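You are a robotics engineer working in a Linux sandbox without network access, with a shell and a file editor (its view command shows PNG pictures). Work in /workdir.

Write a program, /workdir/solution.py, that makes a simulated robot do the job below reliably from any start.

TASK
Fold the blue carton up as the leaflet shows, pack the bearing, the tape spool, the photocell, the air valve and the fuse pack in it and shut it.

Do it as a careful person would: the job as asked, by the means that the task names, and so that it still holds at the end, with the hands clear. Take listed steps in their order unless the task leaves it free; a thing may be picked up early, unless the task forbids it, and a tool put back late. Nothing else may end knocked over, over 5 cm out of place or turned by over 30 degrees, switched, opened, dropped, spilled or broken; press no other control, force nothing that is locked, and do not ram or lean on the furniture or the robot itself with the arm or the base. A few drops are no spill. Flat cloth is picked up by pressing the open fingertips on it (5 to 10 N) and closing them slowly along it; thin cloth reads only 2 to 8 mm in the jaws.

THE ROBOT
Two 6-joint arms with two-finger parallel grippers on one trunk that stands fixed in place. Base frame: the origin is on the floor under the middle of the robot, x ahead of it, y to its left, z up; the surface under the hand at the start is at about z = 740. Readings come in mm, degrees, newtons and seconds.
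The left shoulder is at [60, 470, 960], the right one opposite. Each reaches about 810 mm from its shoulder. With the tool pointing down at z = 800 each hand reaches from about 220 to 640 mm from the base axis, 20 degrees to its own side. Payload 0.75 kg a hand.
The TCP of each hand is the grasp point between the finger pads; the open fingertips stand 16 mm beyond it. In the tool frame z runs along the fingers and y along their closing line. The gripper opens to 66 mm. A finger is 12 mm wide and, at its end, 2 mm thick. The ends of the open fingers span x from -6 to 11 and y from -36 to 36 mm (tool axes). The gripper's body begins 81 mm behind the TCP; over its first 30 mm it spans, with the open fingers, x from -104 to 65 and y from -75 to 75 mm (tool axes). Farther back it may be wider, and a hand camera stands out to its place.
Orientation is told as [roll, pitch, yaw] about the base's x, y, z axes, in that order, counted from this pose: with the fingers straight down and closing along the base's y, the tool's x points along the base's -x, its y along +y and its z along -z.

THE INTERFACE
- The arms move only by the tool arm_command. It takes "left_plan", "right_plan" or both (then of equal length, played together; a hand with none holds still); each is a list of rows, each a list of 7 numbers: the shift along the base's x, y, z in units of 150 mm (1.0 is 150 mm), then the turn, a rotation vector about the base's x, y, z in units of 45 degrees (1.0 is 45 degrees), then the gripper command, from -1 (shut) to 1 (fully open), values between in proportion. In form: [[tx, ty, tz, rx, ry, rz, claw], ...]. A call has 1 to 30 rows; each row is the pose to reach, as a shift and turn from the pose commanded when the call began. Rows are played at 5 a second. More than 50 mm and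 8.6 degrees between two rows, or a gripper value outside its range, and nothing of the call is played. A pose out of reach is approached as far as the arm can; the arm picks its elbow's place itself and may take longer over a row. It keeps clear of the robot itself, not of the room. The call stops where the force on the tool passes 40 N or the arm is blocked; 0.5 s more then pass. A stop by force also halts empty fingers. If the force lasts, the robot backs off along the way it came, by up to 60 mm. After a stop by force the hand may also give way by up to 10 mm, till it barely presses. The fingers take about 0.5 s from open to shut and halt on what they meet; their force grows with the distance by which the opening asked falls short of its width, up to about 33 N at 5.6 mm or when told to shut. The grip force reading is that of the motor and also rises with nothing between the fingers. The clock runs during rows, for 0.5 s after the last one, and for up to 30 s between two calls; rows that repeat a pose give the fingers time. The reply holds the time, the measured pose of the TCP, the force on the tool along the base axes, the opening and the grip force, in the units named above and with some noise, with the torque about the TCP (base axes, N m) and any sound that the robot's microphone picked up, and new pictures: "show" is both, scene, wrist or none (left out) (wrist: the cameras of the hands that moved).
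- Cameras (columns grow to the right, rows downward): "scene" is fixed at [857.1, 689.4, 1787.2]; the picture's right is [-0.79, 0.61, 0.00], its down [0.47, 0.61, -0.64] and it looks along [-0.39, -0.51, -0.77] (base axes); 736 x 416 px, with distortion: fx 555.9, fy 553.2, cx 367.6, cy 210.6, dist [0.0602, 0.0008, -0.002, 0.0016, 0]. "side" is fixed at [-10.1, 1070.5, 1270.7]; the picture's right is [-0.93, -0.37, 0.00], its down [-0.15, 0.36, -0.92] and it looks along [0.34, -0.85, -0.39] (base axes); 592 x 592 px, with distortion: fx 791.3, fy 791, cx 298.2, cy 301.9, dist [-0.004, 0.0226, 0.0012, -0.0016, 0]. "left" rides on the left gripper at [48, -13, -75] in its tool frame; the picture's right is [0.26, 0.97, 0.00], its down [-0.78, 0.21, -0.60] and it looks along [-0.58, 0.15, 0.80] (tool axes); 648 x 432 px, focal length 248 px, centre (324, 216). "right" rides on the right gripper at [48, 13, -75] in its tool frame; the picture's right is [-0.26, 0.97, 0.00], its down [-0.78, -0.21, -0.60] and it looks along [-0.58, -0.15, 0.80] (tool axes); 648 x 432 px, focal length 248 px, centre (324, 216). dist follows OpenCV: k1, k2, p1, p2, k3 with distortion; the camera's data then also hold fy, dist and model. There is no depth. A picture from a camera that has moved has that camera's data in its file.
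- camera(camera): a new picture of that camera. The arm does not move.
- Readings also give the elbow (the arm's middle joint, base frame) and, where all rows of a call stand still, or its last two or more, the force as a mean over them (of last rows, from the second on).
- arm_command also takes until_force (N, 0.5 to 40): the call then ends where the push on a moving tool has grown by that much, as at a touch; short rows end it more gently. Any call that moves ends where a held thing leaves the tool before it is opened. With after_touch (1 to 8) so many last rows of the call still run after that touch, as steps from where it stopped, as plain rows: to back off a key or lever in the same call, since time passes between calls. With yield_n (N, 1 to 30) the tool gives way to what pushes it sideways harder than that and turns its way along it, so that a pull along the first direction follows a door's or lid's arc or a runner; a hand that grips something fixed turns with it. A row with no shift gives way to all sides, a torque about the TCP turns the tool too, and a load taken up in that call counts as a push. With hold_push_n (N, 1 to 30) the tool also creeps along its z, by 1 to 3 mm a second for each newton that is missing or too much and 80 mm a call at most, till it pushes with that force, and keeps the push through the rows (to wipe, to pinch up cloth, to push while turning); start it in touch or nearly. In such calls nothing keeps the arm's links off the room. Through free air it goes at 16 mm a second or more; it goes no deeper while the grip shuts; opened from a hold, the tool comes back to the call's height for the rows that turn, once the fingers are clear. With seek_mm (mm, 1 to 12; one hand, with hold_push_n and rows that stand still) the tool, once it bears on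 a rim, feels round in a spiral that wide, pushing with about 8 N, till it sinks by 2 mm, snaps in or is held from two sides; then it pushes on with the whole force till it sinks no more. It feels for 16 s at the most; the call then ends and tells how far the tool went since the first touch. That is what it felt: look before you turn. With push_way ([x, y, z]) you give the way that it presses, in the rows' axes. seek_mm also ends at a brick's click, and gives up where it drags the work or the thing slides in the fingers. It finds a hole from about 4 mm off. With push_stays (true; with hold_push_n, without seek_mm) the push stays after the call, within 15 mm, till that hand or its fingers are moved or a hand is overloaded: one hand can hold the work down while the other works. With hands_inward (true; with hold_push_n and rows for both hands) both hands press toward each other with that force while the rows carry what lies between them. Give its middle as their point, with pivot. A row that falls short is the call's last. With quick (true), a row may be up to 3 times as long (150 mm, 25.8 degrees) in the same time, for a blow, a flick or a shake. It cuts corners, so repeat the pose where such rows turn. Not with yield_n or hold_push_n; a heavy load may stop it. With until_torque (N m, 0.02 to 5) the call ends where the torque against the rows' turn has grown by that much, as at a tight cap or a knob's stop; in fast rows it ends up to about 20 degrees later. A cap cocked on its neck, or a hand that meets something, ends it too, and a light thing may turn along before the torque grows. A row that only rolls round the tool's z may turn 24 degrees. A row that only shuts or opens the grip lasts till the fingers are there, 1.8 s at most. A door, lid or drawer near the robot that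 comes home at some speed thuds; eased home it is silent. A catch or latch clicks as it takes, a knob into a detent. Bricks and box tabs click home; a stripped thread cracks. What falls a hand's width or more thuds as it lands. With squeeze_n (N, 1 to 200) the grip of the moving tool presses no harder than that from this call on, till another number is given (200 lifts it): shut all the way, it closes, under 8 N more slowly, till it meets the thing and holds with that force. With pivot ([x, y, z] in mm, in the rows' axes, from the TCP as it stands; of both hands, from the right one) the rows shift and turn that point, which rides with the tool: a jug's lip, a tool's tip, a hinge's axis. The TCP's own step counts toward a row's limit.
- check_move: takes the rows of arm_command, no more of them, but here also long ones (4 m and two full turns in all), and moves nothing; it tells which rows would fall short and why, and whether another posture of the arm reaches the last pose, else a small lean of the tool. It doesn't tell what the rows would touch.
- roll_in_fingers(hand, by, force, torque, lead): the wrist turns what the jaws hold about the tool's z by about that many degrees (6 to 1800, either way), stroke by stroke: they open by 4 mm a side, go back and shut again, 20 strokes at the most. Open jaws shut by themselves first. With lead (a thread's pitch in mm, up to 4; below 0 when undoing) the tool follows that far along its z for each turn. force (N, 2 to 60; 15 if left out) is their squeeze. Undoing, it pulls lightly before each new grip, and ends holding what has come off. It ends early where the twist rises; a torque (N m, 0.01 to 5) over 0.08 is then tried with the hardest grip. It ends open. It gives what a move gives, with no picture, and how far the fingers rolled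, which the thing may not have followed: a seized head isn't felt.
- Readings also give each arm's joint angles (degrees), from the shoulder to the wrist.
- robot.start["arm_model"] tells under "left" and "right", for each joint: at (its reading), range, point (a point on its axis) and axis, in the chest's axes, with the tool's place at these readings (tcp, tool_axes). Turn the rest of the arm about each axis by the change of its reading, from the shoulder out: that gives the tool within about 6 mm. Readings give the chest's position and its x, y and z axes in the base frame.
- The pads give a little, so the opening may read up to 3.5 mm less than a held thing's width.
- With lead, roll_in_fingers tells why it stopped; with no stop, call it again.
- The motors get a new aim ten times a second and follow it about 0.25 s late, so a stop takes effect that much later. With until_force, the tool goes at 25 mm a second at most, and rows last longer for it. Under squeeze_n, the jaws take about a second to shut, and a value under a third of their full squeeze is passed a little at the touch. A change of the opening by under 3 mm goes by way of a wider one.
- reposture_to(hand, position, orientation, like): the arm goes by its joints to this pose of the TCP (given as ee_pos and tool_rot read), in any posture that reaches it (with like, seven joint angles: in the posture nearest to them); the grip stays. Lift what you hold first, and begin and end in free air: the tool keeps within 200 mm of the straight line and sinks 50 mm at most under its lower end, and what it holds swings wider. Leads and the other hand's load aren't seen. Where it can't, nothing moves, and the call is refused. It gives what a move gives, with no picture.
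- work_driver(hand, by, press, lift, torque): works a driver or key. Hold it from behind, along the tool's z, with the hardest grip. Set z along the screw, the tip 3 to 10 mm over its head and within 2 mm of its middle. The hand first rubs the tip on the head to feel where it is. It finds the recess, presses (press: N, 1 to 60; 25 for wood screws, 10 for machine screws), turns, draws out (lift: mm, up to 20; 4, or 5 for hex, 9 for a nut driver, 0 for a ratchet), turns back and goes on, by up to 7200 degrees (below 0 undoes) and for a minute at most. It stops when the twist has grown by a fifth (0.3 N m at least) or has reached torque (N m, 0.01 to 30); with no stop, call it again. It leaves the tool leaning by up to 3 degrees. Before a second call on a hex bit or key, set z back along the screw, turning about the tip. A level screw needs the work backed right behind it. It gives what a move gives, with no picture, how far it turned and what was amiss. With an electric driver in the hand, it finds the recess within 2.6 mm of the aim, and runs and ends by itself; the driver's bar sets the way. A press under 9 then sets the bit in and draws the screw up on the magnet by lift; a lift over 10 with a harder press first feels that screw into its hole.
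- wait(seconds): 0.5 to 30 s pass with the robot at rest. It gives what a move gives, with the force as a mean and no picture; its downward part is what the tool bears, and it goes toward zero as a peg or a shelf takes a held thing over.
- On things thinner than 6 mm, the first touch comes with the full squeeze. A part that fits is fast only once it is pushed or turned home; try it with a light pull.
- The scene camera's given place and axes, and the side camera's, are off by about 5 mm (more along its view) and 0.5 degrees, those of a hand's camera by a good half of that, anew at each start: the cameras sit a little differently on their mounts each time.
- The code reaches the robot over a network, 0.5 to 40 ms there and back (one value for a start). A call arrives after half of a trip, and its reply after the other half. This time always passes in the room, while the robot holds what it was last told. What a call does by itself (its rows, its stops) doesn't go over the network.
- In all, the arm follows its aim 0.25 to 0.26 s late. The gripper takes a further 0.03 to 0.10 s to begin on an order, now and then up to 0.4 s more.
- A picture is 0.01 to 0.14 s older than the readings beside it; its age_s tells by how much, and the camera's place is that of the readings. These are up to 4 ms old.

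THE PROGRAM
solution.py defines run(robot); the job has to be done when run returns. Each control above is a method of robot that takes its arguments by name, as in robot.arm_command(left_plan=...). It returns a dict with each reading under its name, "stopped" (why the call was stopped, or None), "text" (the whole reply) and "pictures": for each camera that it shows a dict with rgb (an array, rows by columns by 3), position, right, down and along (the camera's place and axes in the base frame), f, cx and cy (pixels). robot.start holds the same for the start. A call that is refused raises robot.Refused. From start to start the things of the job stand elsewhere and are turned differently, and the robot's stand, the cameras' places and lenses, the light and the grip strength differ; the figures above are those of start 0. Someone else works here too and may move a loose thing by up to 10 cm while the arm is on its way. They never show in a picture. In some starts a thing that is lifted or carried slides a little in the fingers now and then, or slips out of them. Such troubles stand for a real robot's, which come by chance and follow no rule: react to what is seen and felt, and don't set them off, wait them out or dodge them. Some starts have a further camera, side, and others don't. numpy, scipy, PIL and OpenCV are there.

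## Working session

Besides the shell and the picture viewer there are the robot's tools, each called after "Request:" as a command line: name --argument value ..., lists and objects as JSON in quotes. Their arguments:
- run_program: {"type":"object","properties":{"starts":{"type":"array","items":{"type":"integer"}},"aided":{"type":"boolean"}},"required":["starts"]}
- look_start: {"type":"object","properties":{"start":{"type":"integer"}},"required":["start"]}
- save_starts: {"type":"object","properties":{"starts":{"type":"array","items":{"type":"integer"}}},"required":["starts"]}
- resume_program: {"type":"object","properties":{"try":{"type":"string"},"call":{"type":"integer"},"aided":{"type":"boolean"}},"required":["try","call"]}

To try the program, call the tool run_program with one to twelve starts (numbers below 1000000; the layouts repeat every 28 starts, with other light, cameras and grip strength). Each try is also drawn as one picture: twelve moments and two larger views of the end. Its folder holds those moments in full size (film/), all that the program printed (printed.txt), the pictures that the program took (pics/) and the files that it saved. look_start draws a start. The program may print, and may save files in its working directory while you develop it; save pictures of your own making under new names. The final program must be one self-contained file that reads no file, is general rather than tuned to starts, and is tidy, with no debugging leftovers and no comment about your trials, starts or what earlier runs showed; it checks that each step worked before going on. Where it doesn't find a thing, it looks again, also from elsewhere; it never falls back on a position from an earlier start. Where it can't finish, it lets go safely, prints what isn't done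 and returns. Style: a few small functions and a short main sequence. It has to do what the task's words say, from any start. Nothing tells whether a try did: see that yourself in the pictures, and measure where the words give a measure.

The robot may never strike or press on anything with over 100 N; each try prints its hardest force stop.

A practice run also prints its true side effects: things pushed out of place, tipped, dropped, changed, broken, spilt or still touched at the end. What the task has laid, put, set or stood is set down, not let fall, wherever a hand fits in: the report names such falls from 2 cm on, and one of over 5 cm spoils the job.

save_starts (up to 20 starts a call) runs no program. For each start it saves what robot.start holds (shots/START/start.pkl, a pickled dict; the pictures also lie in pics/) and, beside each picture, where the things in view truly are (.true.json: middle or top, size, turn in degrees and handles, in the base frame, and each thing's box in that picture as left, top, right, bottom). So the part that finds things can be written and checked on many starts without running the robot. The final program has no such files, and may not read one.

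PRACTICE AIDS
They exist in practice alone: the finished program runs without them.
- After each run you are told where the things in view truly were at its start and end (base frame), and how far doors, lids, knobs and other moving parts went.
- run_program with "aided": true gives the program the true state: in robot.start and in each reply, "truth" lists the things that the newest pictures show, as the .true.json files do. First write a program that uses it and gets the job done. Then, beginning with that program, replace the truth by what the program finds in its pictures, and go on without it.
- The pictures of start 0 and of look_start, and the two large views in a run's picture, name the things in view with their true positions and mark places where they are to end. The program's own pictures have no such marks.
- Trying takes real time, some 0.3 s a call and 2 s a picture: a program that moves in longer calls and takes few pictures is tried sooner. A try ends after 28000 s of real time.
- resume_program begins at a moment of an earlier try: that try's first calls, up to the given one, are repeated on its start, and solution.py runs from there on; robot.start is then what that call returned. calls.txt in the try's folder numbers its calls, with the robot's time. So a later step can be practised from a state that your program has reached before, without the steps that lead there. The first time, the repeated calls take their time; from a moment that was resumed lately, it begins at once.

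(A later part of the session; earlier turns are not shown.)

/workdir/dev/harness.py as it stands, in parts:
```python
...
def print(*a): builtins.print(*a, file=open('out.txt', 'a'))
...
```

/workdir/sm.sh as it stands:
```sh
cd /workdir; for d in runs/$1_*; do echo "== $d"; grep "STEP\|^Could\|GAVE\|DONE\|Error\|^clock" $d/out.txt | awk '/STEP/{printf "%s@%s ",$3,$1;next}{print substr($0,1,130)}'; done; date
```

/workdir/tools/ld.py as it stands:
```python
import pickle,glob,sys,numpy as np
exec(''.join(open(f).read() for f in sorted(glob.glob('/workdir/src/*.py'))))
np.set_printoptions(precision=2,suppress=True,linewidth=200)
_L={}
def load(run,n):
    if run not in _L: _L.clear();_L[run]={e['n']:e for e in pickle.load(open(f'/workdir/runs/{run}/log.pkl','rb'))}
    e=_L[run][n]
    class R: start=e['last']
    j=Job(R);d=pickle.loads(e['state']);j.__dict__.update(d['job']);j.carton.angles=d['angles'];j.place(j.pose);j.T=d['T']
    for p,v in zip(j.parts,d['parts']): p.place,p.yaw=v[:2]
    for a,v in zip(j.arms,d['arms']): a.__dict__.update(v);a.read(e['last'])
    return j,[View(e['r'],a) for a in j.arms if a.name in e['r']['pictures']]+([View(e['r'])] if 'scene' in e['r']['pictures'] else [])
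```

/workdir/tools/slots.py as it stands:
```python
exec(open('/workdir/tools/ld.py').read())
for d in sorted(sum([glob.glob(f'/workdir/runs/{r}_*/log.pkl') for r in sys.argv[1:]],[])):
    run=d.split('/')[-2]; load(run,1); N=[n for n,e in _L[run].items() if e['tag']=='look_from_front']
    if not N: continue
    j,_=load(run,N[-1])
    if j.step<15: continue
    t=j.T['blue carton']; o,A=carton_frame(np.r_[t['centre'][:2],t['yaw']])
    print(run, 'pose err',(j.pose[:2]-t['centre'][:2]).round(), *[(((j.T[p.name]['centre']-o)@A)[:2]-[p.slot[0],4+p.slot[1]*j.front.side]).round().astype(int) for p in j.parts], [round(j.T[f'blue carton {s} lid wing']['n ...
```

Request:
run_program --starts '[156,157,158,159,160,161]' --aided true

```text
start 156: the program ran to its end; ended at 670 s after 224 calls; force stops 0; side effects: none; picture: runs/097_start156/film.png
truly, at the start (base frame, mm): blue carton middle [404.0, -19.0, 741.0], turned 175.0 degrees; bearing middle [454.0, 412.0, 749.0], turned 69.0 degrees; blue carton inside top [403.0, -20.0, 743.0], turned 175.0 degrees; tape spool middle [376.0, 376.0, 749.0], turned 105.0 degrees; photocell middle [452.0, 229.0, 749.0], turned -120.0 degrees; air valve middle [552.0, -436.0, 750.0], turned 103.0 degrees; fuse pack middle [392.0, -421.0, 749.0], turned -19.0 degrees; blue carton right back ear middle [275.0, -114.0, 741.0], turned to 0.0 degrees (shut 90.0, open 0.0); blue carton back wall middle [395.0, -124.0, 741.0], turned to -0.0 degrees (shut 90.0, open 0.0); blue carton right lid wing middle [277.0, -219.0, 741.0], turned to 0.0 degrees (shut 90.0, open 0.0); blue carton lid middle [387.0, -224.0, 741.0], turned to 0.0 degrees (shut 90.0, open 0.0); blue carton right front ear middle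 [292.0, 98.0, 741.0], turned to -0.0 degrees (shut 90.0, open 0.0); blue carton right side middle [283.0, -9.0, 741.0], turned to 0.0 degrees (shut 90.0, open 0.0); blue carton inner wall middle [416.0, 141.0, 741.0], turned to 0.0 degrees (shut 90.0, open 0.0); blue carton wall top middle [414.0, 114.0, 741.0], turned to -0.0 degrees (shut 90.0, open 0.0); blue carton front wall middle [412.0, 87.0, 741.0], turned to -0.0 degrees (shut 90.0, open 0.0)
truly, at the end (base frame, mm): blue carton middle [400.0, 80.0, 741.0], turned -178.0 degrees; bearing middle [403.0, 101.0, 752.0], turned -103.0 degrees; blue carton inside top [400.0, 78.0, 743.0], turned -178.0 degrees; tape spool middle [453.0, 101.0, 752.0], turned -71.0 degrees; photocell middle [344.0, 114.0, 752.0], turned 95.0 degrees; air valve middle [444.0, 47.0, 753.0], turned -178.0 degrees; fuse pack middle [361.0, 45.0, 752.0], turned -177.0 degrees; blue carton wall top middle [397.0, 158.0, 789.0], turned to 94.0 degrees (shut 90.0, open 0.0); blue carton front wall middle [396.0, 161.0, 766.0], turned to 89.4 degrees (shut 90.0, open 0.0); blue carton inner wall middle [397.0, 154.0, 765.0], turned to 85.1 degrees (shut 90.0, open 0.0); blue carton lid flap middle [397.0, 150.0, 763.0], turned to 84.7 degrees (shut 90.0, open 0.0); blue carton right front ear middle [329.0, 155.0, 766.0], turned to 89.6 degrees (shut 90.0, open 0.0); blue carton left front ear middle [464.0, 161.0, 766.0], turned to 89.6 degrees (shut 90.0, open 0.0); blue carton lid middle [400.0, 73.0, 786.0], turned to 94.9 degrees (shut 90.0, open 0.0); blue carton right side middle [303.0, 75.0, 766.0], turned to 89.7 degrees (shut 90.0, open 0.0); blue carton right lid wing middle [308.0, 71.0, 768.0], turned to 89.2 degrees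 (shut 90.0, open 0.0)
truly, parts that move: blue carton right back ear turns from 90 (shut) to 0 (open) degrees: 0 at the start, -77.6 to 172 on the way, 89.7 at the end; blue carton back wall turns from 90 (shut) to 0 (open) degrees: -0 at the start, -2.3 to 90.5 on the way, 87.5 at the end; blue carton right lid wing turns from 90 (shut) to 0 (open) degrees: 0 at the start, 0 to 172 on the way, 89.2 at the end; blue carton lid turns from 90 (shut) to 0 (open) degrees: 0 at the start, -0.2 to 95 on the way, 94.9 at the end; blue carton right front ear turns from 90 (shut) to 0 (open) degrees: -0 at the start, -78.6 to 170 on the way, 89.6 at the end; blue carton right side turns from 90 (shut) to 0 (open) degrees: 0 at the start, 0 to 161 on the way, 89.7 at the end; blue carton inner wall turns from 90 (shut) to 0 (open) degrees: 0 at the start, -0.1 to 109.2 on the way, 85.1 at the end; blue carton wall top turns from 90 (shut) to 0 (open) degrees: -0 at the start, -0.1 to 94.9 on the way, 94 at the end

start 157: the program ran to its end; ended at 633 s after 213 calls; force stops 0; side effects: none; picture: runs/097_start157/film.png
truly, at the start (base frame, mm): blue carton middle [472.0, 41.0, 741.0], turned 164.0 degrees; bearing middle [403.0, 409.0, 749.0], turned 64.0 degrees; blue carton inside top [472.0, 39.0, 743.0], turned 164.0 degrees; tape spool middle [335.0, 320.0, 749.0], turned 146.0 degrees; photocell middle [497.0, 414.0, 749.0], turned -34.0 degrees; air valve middle [460.0, -413.0, 750.0], turned -169.0 degrees; fuse pack middle [601.0, -289.0, 749.0], turned 38.0 degrees; blue carton right back ear middle [327.0, -26.0, 741.0], turned to 0.0 degrees (shut 90.0, open 0.0); blue carton right lid wing middle [308.0, -129.0, 741.0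], turned to 0.0 degrees (shut 90.0, open 0.0); blue carton back wall middle [443.0, -61.0, 741.0], turned to -0.0 degrees (shut 90.0, open 0.0); blue carton lid middle [415.0, -157.0, 741.0], turned to 0.0 degrees (shut 90.0, open 0.0); blue carton right front ear middle [387.0, 178.0, 741.0], turned to -0.0 degrees (shut 90.0, open 0.0); blue carton right side middle [356.0, 75.0, 741.0], turned to 0.0 degrees (shut 90.0, open 0.0); blue carton inner wall middle [517.0, 195.0, 741.0], turned to 0.0 degrees (shut 90.0, open 0.0); blue carton wall top middle [509.0, 169.0, 741.0], turned to -0.0 degrees (shut 90.0, open 0.0); blue carton front wall middle [502.0, 143.0, 741.0], turned to -0.0 degrees (shut 90.0, open 0.0)
truly, at the end (base frame, mm): blue carton middle [401.0, 78.0, 741.0], turned 179.0 degrees; bearing middle [405.0, 101.0, 752.0], turned -106.0 degrees; blue carton inside top [401.0, 76.0, 743.0], turned 179.0 degrees; tape spool middle [456.0, 96.0, 752.0], turned -22.0 degrees; photocell middle [347.0, 95.0, 752.0], turned -92.0 degrees; air valve middle [442.0, 43.0, 753.0], turned 1.0 degrees; fuse pack middle [362.0, 41.0, 752.0], turned -1.0 degrees; blue carton wall top middle [402.0, 157.0, 789.0], turned to 93.0 degrees (shut 90.0, open 0.0); blue carton front wall middle [402.0, 160.0, 766.0], turned to 89.4 degrees (shut 90.0, open 0.0); blue carton inner wall middle [402.0, 153.0, 766.0], turned to 86.1 degrees (shut 90.0, open 0.0); blue carton lid flap middle [402.0, 148.0, 771.0], turned to 87.2 degrees (shut 90.0, open 0.0); blue carton right front ear middle [335.0, 157.0, 766.0], turned to 89.6 degrees (shut 90.0, open 0.0); blue carton left front ear middle [469.0, 155.0, 766.0], turned to 89.6 degrees (shut 90.0, open 0.0); blue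 carton lid middle [401.0, 71.0, 790.0], turned to 92.3 degrees (shut 90.0, open 0.0); blue carton right lid wing middle [309.0, 75.0, 771.0], turned to 90.7 degrees (shut 90.0, open 0.0); blue carton right side middle [304.0, 79.0, 766.0], turned to 89.7 degrees (shut 90.0, open 0.0)
truly, parts that move: blue carton right back ear turns from 90 (shut) to 0 (open) degrees: 0 at the start, -77.3 to 172 on the way, 90.4 at the end; blue carton right lid wing turns from 90 (shut) to 0 (open) degrees: 0 at the start, 0 to 172 on the way, 90.7 at the end; blue carton back wall turns from 90 (shut) to 0 (open) degrees: -0 at the start, -2.2 to 90.5 on the way, 87.5 at the end; blue carton lid turns from 90 (shut) to 0 (open) degrees: 0 at the start, -0.5 to 95 on the way, 92.3 at the end; blue carton right front ear turns from 90 (shut) to 0 (open) degrees: -0 at the start, -78.9 to 170.1 on the way, 89.6 at the end; blue carton right side turns from 90 (shut) to 0 (open) degrees: 0 at the start, 0 to 161.5 on the way, 89.7 at the end; blue carton inner wall turns from 90 (shut) to 0 (open) degrees: 0 at the start, -0.1 to 101 on the way, 86.1 at the end; blue carton wall top turns from 90 (shut) to 0 (open) degrees: -0 at the start, -0.1 to 95 on the way, 93 at the end

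start 158: the program ran to its end; ended at 834 s after 283 calls; force stops 1, the hardest at 40 N; side effects: none; picture: runs/097_start158/film.png
truly, at the start (base frame, mm): blue carton middle [409.0, 69.0, 741.0], turned 169.0 degrees; bearing middle [395.0, 422.0, 749.0], turned -99.0 degrees; blue carton inside top [409.0, 68.0, 743.0], turned 169.0 degrees; tape spool middle [606.0, 346.0, 749.0], turned 164.0 degrees; photocell middle [282.0, 403.0, 749.0], turned -60.0 degrees; air valve middle [430.0, -415.0, 750.0], turned 61.0 degrees; fuse pack middle [541.0, -255.0, 749.0], turned 13.0 degrees; blue carton inner wall middle [440.0, 227.0, 741.0], turned to 0.0 degrees (shut 90.0, open 0.0); blue carton lid middle [371.0, -133.0, 741.0], turned to 0.0 degrees (shut 90.0, open 0.0); blue carton back wall middle [390.0, -34.0, 741.0], turned to -0.0 degrees (shut 90.0, open 0.0); blue carton wall top middle [434.0, 200.0, 741.0], turned to -0.0 degrees (shut 90.0, open 0.0); blue carton right front ear middle [311.0, 198.0, 741.0], turned to -0.0 degrees (shut 90.0, open 0.0); blue carton right lid wing middle [262.0, -115.0, 741.0], turned to 0.0 degrees (shut 90.0, open 0.0); blue carton front wall middle [429.0, 173.0, 741.0], turned to -0.0 degrees (shut 90.0, open 0.0); blue carton right back ear middle [271.0, -11.0, 741.0], turned to 0.0 degrees (shut 90.0, open 0.0); blue carton lid flap middle [353.0, -228.0, 741.0], turned to 0.0 degrees (shut 90.0, open 0.0)
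truly, at the end (base frame, mm): blue carton middle [393.0, 72.0, 741.0], turned -178.0 degrees; bearing middle [395.0, 95.0, 752.0], turned 90.0 degrees; blue carton inside top [393.0, 70.0, 743.0], turned -178.0 degrees; tape spool middle [450.0, 93.0, 752.0], turned 164.0 degrees; photocell middle [337.0, 105.0, 752.0], turned 92.0 degrees; air valve middle [434.0, 36.0, 753.0], turned -180.0 degrees; fuse pack middle [348.0, 35.0, 752.0], turned -179.0 degrees; blue carton wall top middle [390.0, 150.0, 789.0], turned to 93.9 degrees (shut 90.0, open 0.0); blue carton front wall middle [390.0, 153.0, 766.0], turned to 89.4 degrees (shut 90.0, open 0.0); blue carton inner wall middle [390.0, 146.0, 765.0], turned to 85.3 degrees (shut 90.0, open 0.0); blue carton lid flap middle [390.0, 142.0, 763.0], turned to 84.7 degrees (shut 90.0, open 0.0); blue carton right front ear middle [323.0, 147.0, 766.0], turned to 89.6 degrees (shut 90.0, open 0.0); blue carton left front ear middle [457.0, 152.0, 766.0], turned to 89.6 degrees (shut 90.0, open 0.0); blue carton lid middle [393.0, 64.0, 786.0], turned to 94.9 degrees (shut 90.0, open 0.0); blue carton right side middle [296.0, 68.0, 766.0], turned to 89.7 degrees (shut 90.0, open 0.0); blue carton right lid wing middle [301.0, 63.0, 768.0], turned to 89.2 degrees (shut 90.0, open 0.0)
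truly, parts that move: blue carton inner wall turns from 90 (shut) to 0 (open) degrees: 0 at the start, 0 to 111.1 on the way, 85.3 at the end; blue carton lid turns from 90 (shut) to 0 (open) degrees: 0 at the start, -0.2 to 95 on the way, 94.9 at the end; blue carton back wall turns from 90 (shut) to 0 (open) degrees: -0 at the start, -2.3 to 90.5 on the way, 87.5 at the end; blue carton wall top turns from 90 (shut) to 0 (open) degrees: -0 at the start, -0.1 to 95 on the way, 93.9 at the end; blue carton right front ear turns from 90 (shut) to 0 (open) degrees: -0 at the start, -75.6 to 169.5 on the way, 89.6 at the end; blue carton right lid wing turns from 90 (shut) to 0 (open) degrees: 0 at the start, 0 to 172 on the way, 89.2 at the end; blue carton front wall turns from 90 (shut) to 0 (open) degrees: -0 at the start, -0.1 to 90.4 on the way, 89.4 at the end; blue carton right back ear turns from 90 (shut) to 0 (open) degrees: 0 at the start, -75.6 to 172 on the way, 89.6 at the end

start 159: the program ran to its end; ended at 930 s after 311 calls; force stops 2, the hardest at 40 N; side effects: none; picture: runs/097_start159/film.png
truly, at the start (base frame, mm): blue carton middle [369.0, 85.0, 741.0], turned 161.0 degrees; bearing middle [303.0, 378.0, 749.0], turned 170.0 degrees; blue carton inside top [368.0, 83.0, 743.0], turned 161.0 degrees; tape spool middle [476.0, 478.0, 749.0], turned -18.0 degrees; photocell middle [454.0, 310.0, 749.0], turned 127.0 degrees; air valve middle [420.0, -412.0, 750.0], turned 84.0 degrees; fuse pack middle [426.0, -320.0, 749.0], turned -66.0 degrees; blue carton inner wall middle [422.0, 236.0, 741.0], turned to 0.0 degrees (shut 90.0, open 0.0); blue carton wall top middle [413.0, 211.0, 741.0], turned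 to -0.0 degrees (shut 90.0, open 0.0); blue carton front wall middle [404.0, 185.0, 741.0], turned to -0.0 degrees (shut 90.0, open 0.0); blue carton right front ear middle [291.0, 226.0, 741.0], turned to -0.0 degrees (shut 90.0, open 0.0); blue carton lid middle [300.0, -110.0, 741.0], turned to 0.0 degrees (shut 90.0, open 0.0); blue carton back wall middle [334.0, -15.0, 741.0], turned to -0.0 degrees (shut 90.0, open 0.0); blue carton left lid wing middle [403.0, -149.0, 741.0], turned to 0.0 degrees (shut 90.0, open 0.0); blue carton left front ear middle [518.0, 146.0, 741.0], turned to -0.0 degrees (shut 90.0, open 0.0); blue carton left back ear middle [447.0, -54.0, 741.0], turned to 0.0 degrees (shut 90.0, open 0.0)
truly, at the end (base frame, mm): blue carton middle [402.0, 82.0, 741.0], turned 179.0 degrees; bearing middle [405.0, 105.0, 752.0], turned 11.0 degrees; blue carton inside top [402.0, 80.0, 743.0], turned 179.0 degrees; tape spool middle [461.0, 98.0, 752.0], turned 145.0 degrees; photocell middle [349.0, 120.0, 752.0], turned 89.0 degrees; air valve middle [442.0, 46.0, 753.0], turned 178.0 degrees; fuse pack middle [359.0, 49.0, 752.0], turned 180.0 degrees; blue carton wall top middle [404.0, 160.0, 789.0], turned to 94.3 degrees (shut 90.0, open 0.0); blue carton front wall middle [404.0, 163.0, 766.0], turned to 89.4 degrees (shut 90.0, open 0.0); blue carton inner wall middle [404.0, 156.0, 765.0], turned to 84.9 degrees (shut 90.0, open 0.0); blue carton lid flap middle [403.0, 152.0, 767.0], turned to 86.1 degrees (shut 90.0, open 0.0); blue carton right front ear middle [336.0, 161.0, 766.0], turned to 89.6 degrees (shut 90.0, open 0.0); blue carton left front ear middle [471.0, 159.0, 766.0], turned to 89.6 degrees (shut 90.0, open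 0.0); blue carton lid middle [402.0, 74.0, 788.0], turned to 93.5 degrees (shut 90.0, open 0.0); blue carton right side middle [306.0, 83.0, 766.0], turned to 89.7 degrees (shut 90.0, open 0.0); blue carton right lid wing middle [310.0, 79.0, 770.0], turned to 89.5 degrees (shut 90.0, open 0.0)
truly, parts that move: blue carton inner wall turns from 90 (shut) to 0 (open) degrees: 0 at the start, 0 to 109 on the way, 84.9 at the end; blue carton wall top turns from 90 (shut) to 0 (open) degrees: -0 at the start, -0.1 to 94.9 on the way, 94.3 at the end; blue carton front wall turns from 90 (shut) to 0 (open) degrees: -0 at the start, -0 to 90.4 on the way, 89.4 at the end; blue carton right front ear turns from 90 (shut) to 0 (open) degrees: -0 at the start, -78.8 to 169.7 on the way, 89.6 at the end; blue carton lid turns from 90 (shut) to 0 (open) degrees: 0 at the start, -0.2 to 93.5 on the way, 93.5 at the end; blue carton back wall turns from 90 (shut) to 0 (open) degrees: -0 at the start, -2.5 to 90.5 on the way, 89.1 at the end; blue carton left lid wing turns from 90 (shut) to 0 (open) degrees: 0 at the start, 0 to 172 on the way, 90 at the end; blue carton left front ear turns from 90 (shut) to 0 (open) degrees: -0 at the start, -58.3 to 165.5 on the way, 89.6 at the end

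start 160: the program ran to its end; ended at 805 s after 275 calls; force stops 1, the hardest at 40 N; side effects: none; picture: runs/097_start160/film.png
truly, at the start (base frame, mm): blue carton middle [381.0, -75.0, 741.0], turned 8.0 degrees; bearing middle [306.0, 415.0, 749.0], turned -148.0 degrees; blue carton inside top [381.0, -73.0, 743.0], turned 8.0 degrees; tape spool middle [399.0, 375.0, 749.0], turned -29.0 degrees; photocell middle [541.0, 328.0, 749.0], turned -20.0 degrees; air valve middle [288.0, -320.0, 750.0], turned 106.0 degrees; fuse pack middle [400.0, -410.0, 749.0], turned -151.0 degrees; blue carton lid flap middle [338.0, 224.0, 741.0], turned to 0.0 degrees (shut 90.0, open 0.0); blue carton left side middle [262.0, -92.0, 741.0], turned to 0.0 degrees (shut 90.0, open 0.0); blue carton back wall middle [366.0, 30.0, 741.0], turned to -0.0 degrees (shut 90.0, open 0.0); blue carton right lid wing middle [461.0, 148.0, 741.0], turned to 0.0 degrees (shut 90.0, open 0.0); blue carton front wall middle [396.0, -180.0, 741.0], turned to -0.0 degrees (shut 90.0, open 0.0); blue carton left back ear middle [247.0, 12.0, 741.0], turned to 0.0 degrees (shut 90.0, open 0.0); blue carton lid middle [352.0, 129.0, 741.0], turned to 0.0 degrees (shut 90.0, open 0.0); blue carton left front ear middle [277.0, -199.0, 741.0], turned to -0.0 degrees (shut 90.0, open 0.0); blue carton wall top middle [400.0, -207.0, 741.0], turned to -0.0 degrees (shut 90.0, open 0.0)
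truly, at the end (base frame, mm): blue carton middle [410.0, -100.0, 741.0], turned 2.0 degrees; bearing middle [412.0, -70.0, 752.0], turned 45.0 degrees; blue carton inside top [410.0, -98.0, 743.0], turned 2.0 degrees; tape spool middle [467.0, -71.0, 752.0], turned 141.0 degrees; photocell middle [356.0, -61.0, 752.0], turned 92.0 degrees; air valve middle [447.0, -130.0, 753.0], turned -178.0 degrees; fuse pack middle [368.0, -129.0, 752.0], turned 1.0 degrees; blue carton wall top middle [412.0, -178.0, 789.0], turned to 94.8 degrees (shut 90.0, open 0.0); blue carton front wall middle [412.0, -182.0, 766.0], turned to 89.4 degrees (shut 90.0, open 0.0); blue carton inner wall middle [412.0, -175.0, 765.0], turned to 84.3 degrees (shut 90.0, open 0.0); blue carton lid flap middle [412.0, -170.0, 763.0], turned to 84.7 degrees (shut 90.0, open 0.0); blue carton left front ear middle [346.0, -180.0, 765.0], turned to 89.6 degrees (shut 90.0, open 0.0); blue carton right front ear middle [479.0, -176.0, 765.0], turned to 89.6 degrees (shut 90.0, open 0.0); blue carton lid middle [410.0, -93.0, 786.0], turned to 94.9 degrees (shut 90.0, open 0.0); blue carton left side middle [314.0, -102.0, 766.0], turned to 91.6 degrees (shut 90.0, open 0.0); blue carton right side middle [506.0, -97.0, 766.0], turned to 91.6 degrees (shut 90.0, open 0.0)
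truly, parts that move: blue carton lid flap turns from 90 (shut) to 0 (open) degrees: 0 at the start, 0 to 135.8 on the way, 84.7 at the end; blue carton left side turns from 90 (shut) to 0 (open) degrees: 0 at the start, 0 to 160.9 on the way, 91.6 at the end; blue carton back wall turns from 90 (shut) to 0 (open) degrees: -0 at the start, -2.3 to 90.6 on the way, 88 at the end; blue carton right lid wing turns from 90 (shut) to 0 (open) degrees: 0 at the start, 0 to 172 on the way, 90.1 at the end; blue carton front wall turns from 90 (shut) to 0 (open) degrees: -0 at the start, -0.1 to 90.4 on the way, 89.4 at the end; blue carton left back ear turns from 90 (shut) to 0 (open) degrees: 0 at the start, -75.3 to 172 on the way, 90 at the end; blue carton lid turns from 90 (shut) to 0 (open) degrees: 0 at the start, -0.3 to 94.9 on the way, 94.9 at the end; blue carton left front ear turns from 90 (shut) to 0 (open) degrees: -0 at the start, -78.4 to 169.4 on the way, 89.6 at the end

start 161: the program ran to its end; ended at 385 s after 134 calls; force stops 2, the hardest at 40 N; side effects: none; picture: runs/097_start161/film.png
truly, at the start (base frame, mm): blue carton middle [392.0, 117.0, 741.0], turned 159.0 degrees; bearing middle [527.0, 391.0, 749.0], turned -152.0 degrees; blue carton inside top [392.0, 115.0, 743.0], turned 159.0 degrees; tape spool middle [426.0, 369.0, 749.0], turned -170.0 degrees; photocell middle [320.0, 371.0, 749.0], turned 113.0 degrees; air valve middle [352.0, -259.0, 750.0], turned -29.0 degrees; fuse pack middle [458.0, -267.0, 749.0], turned 55.0 degrees; blue carton right front ear middle [318.0, 260.0, 741.0], turned to -0.0 degrees (shut 90.0, open 0.0); blue carton back wall middle [354.0, 18.0, 741.0],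 turned to -0.0 degrees (shut 90.0, open 0.0); blue carton lid middle [318.0, -76.0, 741.0], turned to 0.0 degrees (shut 90.0, open 0.0); blue carton left lid wing middle [420.0, -118.0, 741.0], turned to 0.0 degrees (shut 90.0, open 0.0); blue carton left back ear middle [467.0, -25.0, 741.0], turned to 0.0 degrees (shut 90.0, open 0.0); blue carton inner wall middle [450.0, 266.0, 741.0], turned to 0.0 degrees (shut 90.0, open 0.0); blue carton wall top middle [440.0, 241.0, 741.0], turned to -0.0 degrees (shut 90.0, open 0.0); blue carton front wall middle [430.0, 215.0, 741.0], turned to -0.0 degrees (shut 90.0, open 0.0); blue carton right lid wing middle [214.0, -39.0, 741.0], turned to 0.0 degrees (shut 90.0, open 0.0)
truly, at the end (base frame, mm): blue carton middle [398.0, 19.0, 741.0], turned 177.0 degrees; bearing middle [527.0, 391.0, 749.0], turned -152.0 degrees; blue carton inside top [398.0, 17.0, 743.0], turned 177.0 degrees; tape spool middle [426.0, 369.0, 749.0], turned -170.0 degrees; photocell middle [347.0, 425.0, 749.0], turned 115.0 degrees; air valve middle [334.0, -411.0, 750.0], turned -27.0 degrees; fuse pack middle [498.0, -374.0, 749.0], turned 55.0 degrees; blue carton left back ear middle [514.0, -92.0, 742.0], turned to 0.8 degrees (shut 90.0, open 0.0); blue carton front wall middle [403.0, 125.0, 742.0], turned to 0.2 degrees (shut 90.0, open 0.0); blue carton left side middle [519.0, 14.0, 742.0], turned to 0.9 degrees (shut 90.0, open 0.0); blue carton back wall middle [393.0, -87.0, 741.0], turned to 0.0 degrees (shut 90.0, open 0.0); blue carton right side middle [301.0, 24.0, 766.0], turned to 89.4 degrees (shut 90.0, open 0.0); blue carton wall top middle [404.0, 152.0, 742.0], turned to -0.1 degrees (shut 90.0, open 0.0);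 blue carton left front ear middle [523.0, 121.0, 742.0], turned to 0.3 degrees (shut 90.0, open 0.0); blue carton inner wall middle [405.0, 179.0, 742.0], turned to 0.0 degrees (shut 90.0, open 0.0); blue carton right front ear middle [289.0, 126.0, 765.0], turned to -36.5 degrees (shut 90.0, open 0.0)
truly, parts that move: blue carton right front ear turns from 90 (shut) to 0 (open) degrees: -0 at the start, -75.7 to 0.5 on the way, -36.5 at the end; blue carton back wall turns from 90 (shut) to 0 (open) degrees: -0 at the start, -0 to 0.2 on the way, 0 at the end; blue carton lid turns from 90 (shut) to 0 (open) degrees: 0 at the start, -0.1 to 0 on the way, 0 at the end; blue carton left lid wing turns from 90 (shut) to 0 (open) degrees: 0 at the start, 0 to 0.1 on the way, 0.1 at the end; blue carton left back ear turns from 90 (shut) to 0 (open) degrees: 0 at the start, 0 to 0.9 on the way, 0.8 at the end; blue carton inner wall turns from 90 (shut) to 0 (open) degrees: 0 at the start, 0 to 0 on the way, 0 at the end; blue carton wall top turns from 90 (shut) to 0 (open) degrees: -0 at the start, -0.1 to -0 on the way, -0.1 at the end; blue carton front wall turns from 90 (shut) to 0 (open) degrees: -0 at the start, -0 to 0.4 on the way, 0.2 at the end
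```

```bash
cd /workdir && sh sm.sh 097; python3 tools/slots.py 097; cat > ae.sh <<'EOF'
cd /workdir; grep "FIT" runs/$1_*/out.txt | python3 -c "
import sys,re
for l in sys.stdin:
    m=re.search(r' ([nf][sw]) (-?\d+)/(-?\d+)',l)
    if 'BAD' in l: print(l[14:50],end=';')
    elif m and abs(int(m[2])-int(m[3]))>6: print(l[14:17],m[0],end=';')
"
EOF
sh ae.sh 097
```

```text
== runs/097_start156
0@0 1@14 2@18 3@57 4@63 5@73 6@94 7@97 8@123 9@143 10@148 11@160 12@172 13@184 14@196 15@210 DONE
clock 670.2
== runs/097_start157
0@0 1@8 2@12 3@51 4@57 5@67 6@84 7@87 8@113 9@133 10@138 11@150 12@162 13@174 14@187 15@199 DONE
clock 632.8
== runs/097_start158
0@0 1@20 2@24 Could not fold the sides up: stopped in row 10 (right hand): the force on the tool passed its limit at 40 N (the readings are from
3@102 4@115 5@125 6@146 7@149 8@180 9@200 10@205 11@217 12@229 13@241 14@254 15@269 DONE
clock 833.8
== runs/097_start159
0@0 1@20 2@24 Could not fold the sides up: stopped in row 8 (left hand): the force on the tool passed its limit at 40 N (the readings are from a
Could not fold the sides up: stopped in row 9 (left hand): the force on the tool passed its limit at 40 N (the readings are from a
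3@127 4@133 5@143 6@164 7@167 8@193 9@213 10@218 11@230 12@243 Could not pack the photocell: the photocell is not in the fingers
13@270 14@283 15@297 DONE
clock 930.0
== runs/097_start160
0@0 1@20 2@24 3@63 4@70 5@80 6@105 7@108 8@134 9@154 10@159 11@173 12@186 13@200 14@212 Could not pack the fuse pack: the fuse pack is not in the fingers
15@239 Could not shut the lid: stopped in row 7 (right hand): the force on the tool passed its limit at 40 N (the readings are from after
DONE
clock 805.1
== runs/097_start161
0@0 1@20 2@24 Could not fold the sides up: stopped in row 10 (right hand): the force on the tool passed its limit at 40 N (the readings are from
Could not fold the sides up: stopped in row 3 (right hand): the arm was blocked (hand on something outside); the commanded pose is
Could not fold the sides up: stopped in row 9 (right hand): the force on the tool passed its limit at 40 N (the readings are from 
GAVE UP
clock 385.0
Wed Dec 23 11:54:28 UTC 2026
097_start156 pose err [ 4. -1.] [-9  2] [1 1] [ -4 -15] [-4 -7] [ 0 -7] [90, 90]
097_start157 pose err [6. 2.] [-9  0] [-1  0] [-3  5] [-3 -8] [-2 -3] [91, 90]
097_start158 pose err [2. 1.] [-8 -1] [-3  0] [ -1 -13] [ 0 -5] [ 8 -5] [90, 90]
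097_start159 pose err [2. 1.] [-7 -1] [-4  1] [ -3 -15] [-1 -8] [ 3 -8] [90, 90]
097_start160 pose err [-1.  2.] [-8 -1] [-4  0] [-4 13] [2 3] [2 4] [90, 90]
158  ns 24/7;158  fs 23/88;159  ns 17/8;161  ns 19/5;
```

```bash
cd /workdir && wc -l src/*.py && cat src/a_arm.py
```

```text
  272 src/a_arm.py
  283 src/b_see.py
   76 src/b_things.py
   91 src/c_hands.py
  194 src/d_pack.py
  375 src/e_job.py
   25 src/f_main.py
 1316 total
import contextlib
import copy
import functools
import re

import cv2
import numpy as np
from scipy.ndimage import binary_dilation, binary_opening, map_coordinates, maximum_filter
from scipy.optimize import approx_fprime
from scipy.spatial import KDTree
from scipy.spatial.transform import Rotation

X, Y, Z = np.eye(3)
TABLE = 740.0
OPEN = 66.0
TRIES = 5
SIDES = ("near", X), ("far", -X)
DOWN = np.diag([-1.0, 1.0, -1.0])
TIP = np.array([4.0, 0.0, 16.0])
LINKS = np.array([[0, 0, 0], [59.55, 0, 300], [0, 0, 200], [0, 0, 100], [0, 0, 104.7], [0, 0, 95]])
LIMITS = np.array([[-175, -104, 2, -175, -105, -175], [175, 70, 178, 175, 126, 175]])
STIFFNESS = np.radians([75, 275, 290, 76, 160, 10.4])


class Failed(Exception):
    """A step did not do what it should."""


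def unit(v):
    return v / np.linalg.norm(v, axis=-1, keepdims=True)


def turn(degrees):
    """Rotation matrix of a rotation vector."""
    return cv2.Rodrigues(np.radians(degrees))[0]


def turn_of(R):
    return np.degrees(Rotation.from_matrix(R).as_rotvec())


def arc(a, b, degrees):
    """The direction so many degrees from a toward b."""
    return a * np.cos(np.radians(degrees)) + b * np.sin(np.radians(degrees))


def wrap(degrees):
    return (degrees + 180) % 360 - 180


def tool_axes(lean, facing):
    """Tool axes with the fingers leaning so many degrees toward x and y, and the camera looking that way."""
    z = unit(np.tan(np.radians(lean)) - Z)
    y = unit(np.cross(facing, z))
    return np.stack([np.cross(y, z), y, z], 1)


class Arm:
    """One arm. Moves are queued in true coordinates, with sag, friction and a wanted push fed forward."""

    def __init__(self, name, reply):
        self.name, self.side = name, 1 if name == "left" else -1
        self.shoulder = np.array([60.0, 470.0 * self.side, 960.0])
        self.error, self.fingers, self.picked_at = np.zeros(19), None, None
        self.read(reply)
        self.halt()
        self.sent, self.gap, self.point, self.finger, self.lags = self.reading, OPEN, TIP, 0, []

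    def halt(self):
        """Drop what is queued, and go on from where the arm is."""
        self.q, self.way, self.push, self.rows = self.joints, np.zeros(6), 0 * Z, []

    def resume(self, rows):
        """Queue these rows anew, after a stop has set the command to where the arm is."""
        still = copy.copy(self)
        still.halt()
        self.sent, self.rows = self.chain(self.joints - still.lag())[2:], []
        for row in rows:
            self.add_row(*row)

    def read(self, reply):
        self.joints = np.delete(np.array(reply[self.name + "_joint angles"], float), 2)
        R = Rotation.from_euler("xyz", reply[self.name + "_tool_rot"], degrees=True).as_matrix() @ DOWN
        self.reading = np.array(reply[self.name + "_ee_pos"], float), R
        self.width = reply[self.name + "_gripper_width"]
        self.force = np.linalg.norm(reply[self.name + "_ft_force"])

    def chain(self, q):
        """Joint points, joint axes, TCP and tool axes of the nominal arm."""
        p, R, points, axes = self.shoulder, np.eye(3), [], []
        roll = -self.side * Z
        for angle, axis, link in zip(q, (roll, Y, Y, roll, Y, roll), LINKS):
            points.append(p)
            axes.append(R @ axis)
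            R = R @ turn(axis * angle)
            p = p + R @ link
        return np.array(points), np.array(axes), p, R

    def inverse(self, p, R):
        wrist = p - LINKS[4:, 2].sum() * R[:, 2] - self.shoulder
        a, b, d = np.linalg.norm(LINKS[1]), LINKS[2:4, 2].sum(), np.linalg.norm(wrist)
        if d > a + b - 1:
            raise Failed("out of reach")
        kink = np.arctan2(LINKS[1, 0], LINKS[1, 2])
        q1 = np.arctan2(wrist[1], wrist[0])
        q2 = np.arccos(wrist[2] / d) - np.arccos((a * a + d * d - b * b) / (2 * a * d)) - kink
        q3 = np.pi - np.arccos((a * a + b * b - d * d) / (2 * a * b)) + kink
        M = Rotation.from_euler("ZY", [q1, q2 + q3]).as_matrix().T @ R
        q4, q5, q6 = np.arctan2(M[1, 2], M[0, 2]), np.arccos(min(M[2, 2], 1)), np.arctan2(M[2, 1], -M[2, 0])
        both = np.degrees([[q1, q2, q3, q4, q5, q6], [q1, q2, q3, q4 + np.pi, -q5, q6 + np.pi]])
        return wrap(both * [-self.side, 1, 1, -self.side, 1, -self.side])

    def true_tool(self, q, error):
        """Tool pose with joint offsets, a shifted and tilted mount and longer links."""
        points, _, p, R = self.chain(q + error[:6])
        p = p + unit(points[2] - points[1]) * error[11] + unit(points[4] - points[2]) * error[12]
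        tilt = turn([*error[9:11], 0])
        return self.shoulder + error[6:9] + tilt @ (p - self.shoulder), tilt @ R

    def true_view(self, view, error, wobble=np.zeros(6)):
        """A view of this hand's camera, from where that truly is. The wobble shifts and turns the hand further."""
        (p0, R0), (p, R) = self.chain(view.joints)[2:], self.true_tool(view.joints, error)
        R, view = turn(wobble[3:]) @ R, copy.copy(view)
        view.position = p + wobble[:3] + R @ ((view.position - p0) @ R0 + error[13:16])
        view.axes = R @ turn(error[16:]) @ R0.T @ view.axes
        return view

    def outward(self, place):
        return (place - self.shoulder) * [1, 1, 0]

    def strain(self, place):
        """How far a place lies beyond easy reach, or too near the robot's stand."""
        return max(np.linalg.norm(self.outward(place)) - 590, 320 - place[0])

    def lean_for(self, place):
        """How the fingers must lean to reach a place on the table."""
        out = self.outward(place)
        return unit(out) * np.interp(np.linalg.norm(out), [550, 640, 675, 725], [0, 17, 28, 46])

    def trailing(self, place):
        """Tool axes with which a fingertip slides on the table without digging in."""
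        out = self.outward(place)
        return tool_axes(self.lean_for(place) + unit(out) * np.interp(np.linalg.norm(out), [380, 540], [-22, 0]), out)

    def offset(self, gap):
        return self.point + Y * self.finger * gap / 2

    def aim(self):
        """Where the working point is wanted, and the tool's axes."""
        p, R = self.true_tool(self.q, self.error)
        return p + R @ self.offset(self.gap), R

    def tip(self):
        """Where the working point is."""
        p, R = self.true_tool(self.joints, self.error)
        return p + self.reading[0] - self.chain(self.joints)[2] + R @ self.offset(self.width)

    def solve(self, p, R, gap, near=None):
        """Joint readings that truly put the working point at p."""
        p = p - R @ self.offset(gap)
        p1, R1 = p, R
        for _ in range(3):
            both = self.inverse(p1, R1) - self.error[:6]
            q = both[0 if near is None else np.abs(both - near).sum(1).argmin()]
            p2, R2 = self.true_tool(q, self.error)
            p1, R1 = p1 + p - p2, R @ R2.T @ R1
        if (q < LIMITS[0]).any() or (q > LIMITS[1]).any():
            raise Failed("beyond a joint's range")
        return q

    def loads(self):
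        """Per joint, the terms that its lag is made of: offset, weight, friction and friction under weight."""
        points, axes, _, R = self.chain(self.q)
        masses = (points[1] + points[2]) / 2, (points[2] + points[4]) / 2, points[4] + R @ [-12, 0, 100]
        weight = np.zeros(6)
        for mass, n in zip(masses, (2, 3, 6)):
            weight[:n] += (np.cross(mass - points[:n], -0.00785 * Z) * axes[:n]).sum(1)
        return np.stack([np.ones(6), weight, -self.way, -self.way * abs(weight)], 1)

    def lag(self):
        """How far each joint will rest from its command, by a prior and by the free moves so far."""
        prior = np.array([[0, 0, .11, 0], [.1, .11, .15, .08], [.1, .11, .15, .1],
                          [0, .55, .23, 0], [0, .55, .2, 0], [0, 0, .2, 0]])
        A = np.tile(np.diag((0.12 / np.array([.15, .05, .12, .03])) ** 2), (6, 1, 1))
        b = np.einsum("jab,jb->ja", A, prior)
        for loads, lag in self.lags:
            loads = loads * (abs(loads[:, 2:3]) > 0.95)
            A, b = A + loads[:, :, None] * loads[:, None], b + loads * lag[:, None]
        return (self.loads() * np.linalg.solve(A, b[..., None])[..., 0]).sum(1)

    def queue(self, q, gap, push):
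        self.way = np.clip(self.way + (q - self.q) / 0.1, -1, 1)
        self.q, self.gap, self.push = q, gap, push
        points, axes, p, R = self.chain(q)
        torque = np.cross(axes, p + R @ self.offset(gap) - points) @ push / 1000
        self.add_row(*self.chain(q - self.lag() + torque / STIFFNESS)[2:], gap)

    def add_row(self, p, R, gap):
        p0, R0 = self.rows[-1][:2] if self.rows else self.sent
        spin = turn_of(R @ R0.T)
        n = int(max(np.linalg.norm(p - p0) / 48, np.linalg.norm(spin) / 8.4)) + 1
        self.rows += [(p0 + (p - p0) * k / n, turn(spin * k / n) @ R0, gap) for k in range(1, n + 1)]

    def to(self, p=None, R=None, gap=None, push=None, step=20, rows=1):
        """Queue a straight move; what is left out stays."""
        (p0, R0), gap0, push0 = self.aim(), self.gap, self.push
        p, R, gap, push = (old if new is None else new for old, new in zip((p0, R0, gap0, push0), (p, R, gap, push)))
        spin = turn_of(R @ R0.T)
        n = max(rows, int(max(np.linalg.norm(p - p0) / step, np.linalg.norm(spin) / 7)) + 1)
        for k in np.arange(1, n + 1) / n:
            g = gap0 + (gap - gap0) * k
            self.queue(self.solve(p0 + (p - p0) * k, turn(spin * k) @ R0, g, self.q), g, push0 + (push - push0) * k)

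    def by(self, shift, **more):
        self.to(self.aim()[0] + shift, **more)

    def fly(self, p, R, gap, bulge=0 * Z):
        """Queue a move by the joints through free air, bowed out by bulge and easing in at its end."""
        q0, q1 = self.q, self.solve(p, R, gap)
        p, R = self.true_tool((q0 + q1) / 2, self.error)
        bow = (self.inverse(p + bulge, R)[0] - self.inverse(p, R)[0]) * [1, 1, 1, 0, 0, 0]

        def joints(k):
            return q0 + (q1 - q0) * k + 4 * k * (1 - k) * bow
        poses = [self.chain(joints(k))[2:] for k in np.linspace(0, 1, 9)]
        n = int(8 * max(max(np.linalg.norm(a[0] - b[0]) / 42, np.linalg.norm(turn_of(a[1] @ b[1].T)) / 8)
                        for a, b in zip(poses, poses[1:]))) + 1
        for k in [*range(1, n), n - 0.4, n - 0.1, n]:
            self.queue(joints(k / n), gap, 0 * Z)


class Rig:
    """The robot with its two arms."""

    def __init__(self, robot):
        self.robot, self.lost, self.clicks = robot, True, 0
        self.arms = [Arm(name, robot.start) for name in ("left", "right")]

    def play(self, free=False, show="none", **options):
        """Play what the arms have queued, together. Moves that end in free air teach the joints' lag."""
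        moving = [arm for arm in self.arms if arm.rows]
        while any(arm.rows for arm in moving):
            queued = {arm: arm.rows or [(*arm.sent, arm.gap)] for arm in moving}
            plans, n = {}, min(30, max(map(len, queued.values())))
            for arm, rows in queued.items():
                rows, arm.rows = (rows + rows[-1:] * n)[:n], rows[n:]
                p0, R0 = arm.sent
                plans[arm.name + "_plan"] = [np.r_[(p - p0) / 150, turn_of(R @ R0.T) / 45, gap / 33 - 1].tolist()
                                             for p, R, gap in rows]
                arm.sent = rows[-1][:2]
            last = not any(arm.rows for arm in moving)
            reply = self.robot.arm_command(**plans, show=show if last else "none", **options)
            self.clicks += reply["text"].count("click")
            for arm in self.arms:
                arm.read(reply)
            if reply["stopped"] or "out of reach" in reply["text"]:
                why, self.lost = reply["stopped"] or "out of reach", True
                slip = re.search(r"row (\d+).*left the tool", why)
                for arm, rows in queued.items():
                    arm.resume(rows[min(int(slip[1]), len(rows)) - 1:] if slip else [])
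                if not slip:
                    raise Failed(why)
        for arm in (arm for arm in moving if free and not arm.push.any()):
            lags = arm.joints - arm.inverse(*arm.sent)
            arm.lags += [(arm.loads(), lag) for lag in lags if np.abs(lag - arm.lag()).max() < 1]
        return reply

    def repose(self, arm, p):
        """Bring an arm to a pose with the fingers down, at which its command is known exactly."""
        arm.q, arm.push, arm.sent = arm.inverse(p, DOWN)[0], 0 * Z, (p, DOWN)
        arm.read(self.robot.reposture_to(hand=arm.name, position=p.tolist(), orientation=[0, 0, 0],
                                         like=np.insert(arm.q, 2, 0).tolist()))
```

```bash
cd /workdir && cat src/c_hands.py
```

```text
class Hands(Tracker):
    """Basic moves, given in the carton's frame."""

    def at(self, p):
        return self.origin + p @ self.axes.T

    def local(self, p):
        return (p - self.origin) @ self.axes

    def tool(self, lean, facing):
        return tool_axes(self.axes @ lean, self.axes @ facing)

    def other(self, arm):
        return self.arms[arm is self.arms[0]]

    def inward(self, arm):
        return Y if arm is self.front else -Y

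    def use(self, arm, R, out=0 * Z):
        """Work with the lower corner of the fingertip on the side toward out, or of both."""
        arm.point = TIP + X * np.clip(-40 * R[2, 0], -5.5, 5.5)
        arm.finger = np.sign(R[:, 1] @ self.axes @ out)

    def move(self, arm, p=None, push=None, **more):
        arm.to(None if p is None else self.at(p), push=None if push is None else self.axes @ push, **more)

    def shove(self, arm, p, push, **more):
        """Move with a push on the card, which the other hand, holding it, meets."""
        self.move(arm, p, push, **more)
        holder = self.other(arm)
        self.move(holder, push=push * [-0.6, -0.6, 0] + holder.push * Z, rows=max(1, len(arm.rows) - len(holder.rows)))

    def rise(self, arm, height=80):
        if arm.push.any():
            arm.to(push=0 * Z)
        arm.by(Z * max(0, TABLE + height - arm.aim()[0][2]), step=25)

    def hover(self, arm, p, R, gap=OPEN, out=0 * Z, bow=1):
        """Fly to p, clear of the parts and the walls, and over the lid if that stands in between."""
        start, R0, top = self.local(arm.aim()[0]), arm.aim()[1], self.carton.top()
        height = np.clip(top[2] + 24, 45, 76)
        self.rise(arm, height)
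        self.use(arm, R, out)
        if top[2] > 120 and (start - top)[1] * (p - top)[1] < 0:
            for end in (start, p):
                arm.fly(self.at(top + 60 * np.sign(end - top) * Y + 35 * Z), R, gap)
        bow = min(bow, np.linalg.norm((p - start)[:2]) / 150 + np.linalg.norm(turn_of(R @ R0.T)) / 90)
        arm.fly(self.at(p + Z * max(0, height - p[2])), R, gap, bow * (top[2] < 120) * (50 * arm.side * Y + 40 * Z))
        self.move(arm, p)

    def park(self, arm):
        inward = self.inward(arm)
        self.hover(arm, 50 * Y - 280 * inward + 130 * Z, self.tool(10 * inward, inward))

    def hold(self, arm, p, lean, facing, force=16):
        """Press the card down with shut fingers."""
        self.hover(arm, p + 45 * Z, self.tool(lean, facing), 0)
        self.play(free=True)
        self.move(arm, p + 12 * Z)
        self.move(arm, p + 4 * Z, rows=2)
        self.move(arm, push=-force * Z, rows=2)
        self.play()

    def touch(self, places):
        """Set fingertips down on the table, and return the heights at which they meet it."""
        for arm, p in places.items():
            self.move(arm, p, step=10)
            self.move(arm, push=-7 * Z, rows=2)
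        self.play()
        return {arm: self.local(arm.tip())[2] for arm in places}

    def view(self, arm):
        return View(self.play(free=True, show="wrist"), arm)

    def look(self, *arms, moved=2, earlier=()):
        """Finish the moves queued, and measure the carton with these hands' cameras."""
        for arm in arms:
            if not arm.rows:
                arm.to()
        reply = self.play(free=True, show="wrist")
        views = [*earlier] + [View(reply, arm) for arm in arms]
        self.measure(views)
        if not any([self.fit(view, moved * (view is views[0])) for view in views]):
            raise Failed("the carton is not as it was expected")
        return views[0].true()

    def look_from_front(self, moved=2):
        self.hover(self.front, -120 * Y + 90 * Z, self.tool(8 * Y, Y))
        return self.look(self.front, moved=moved)
```

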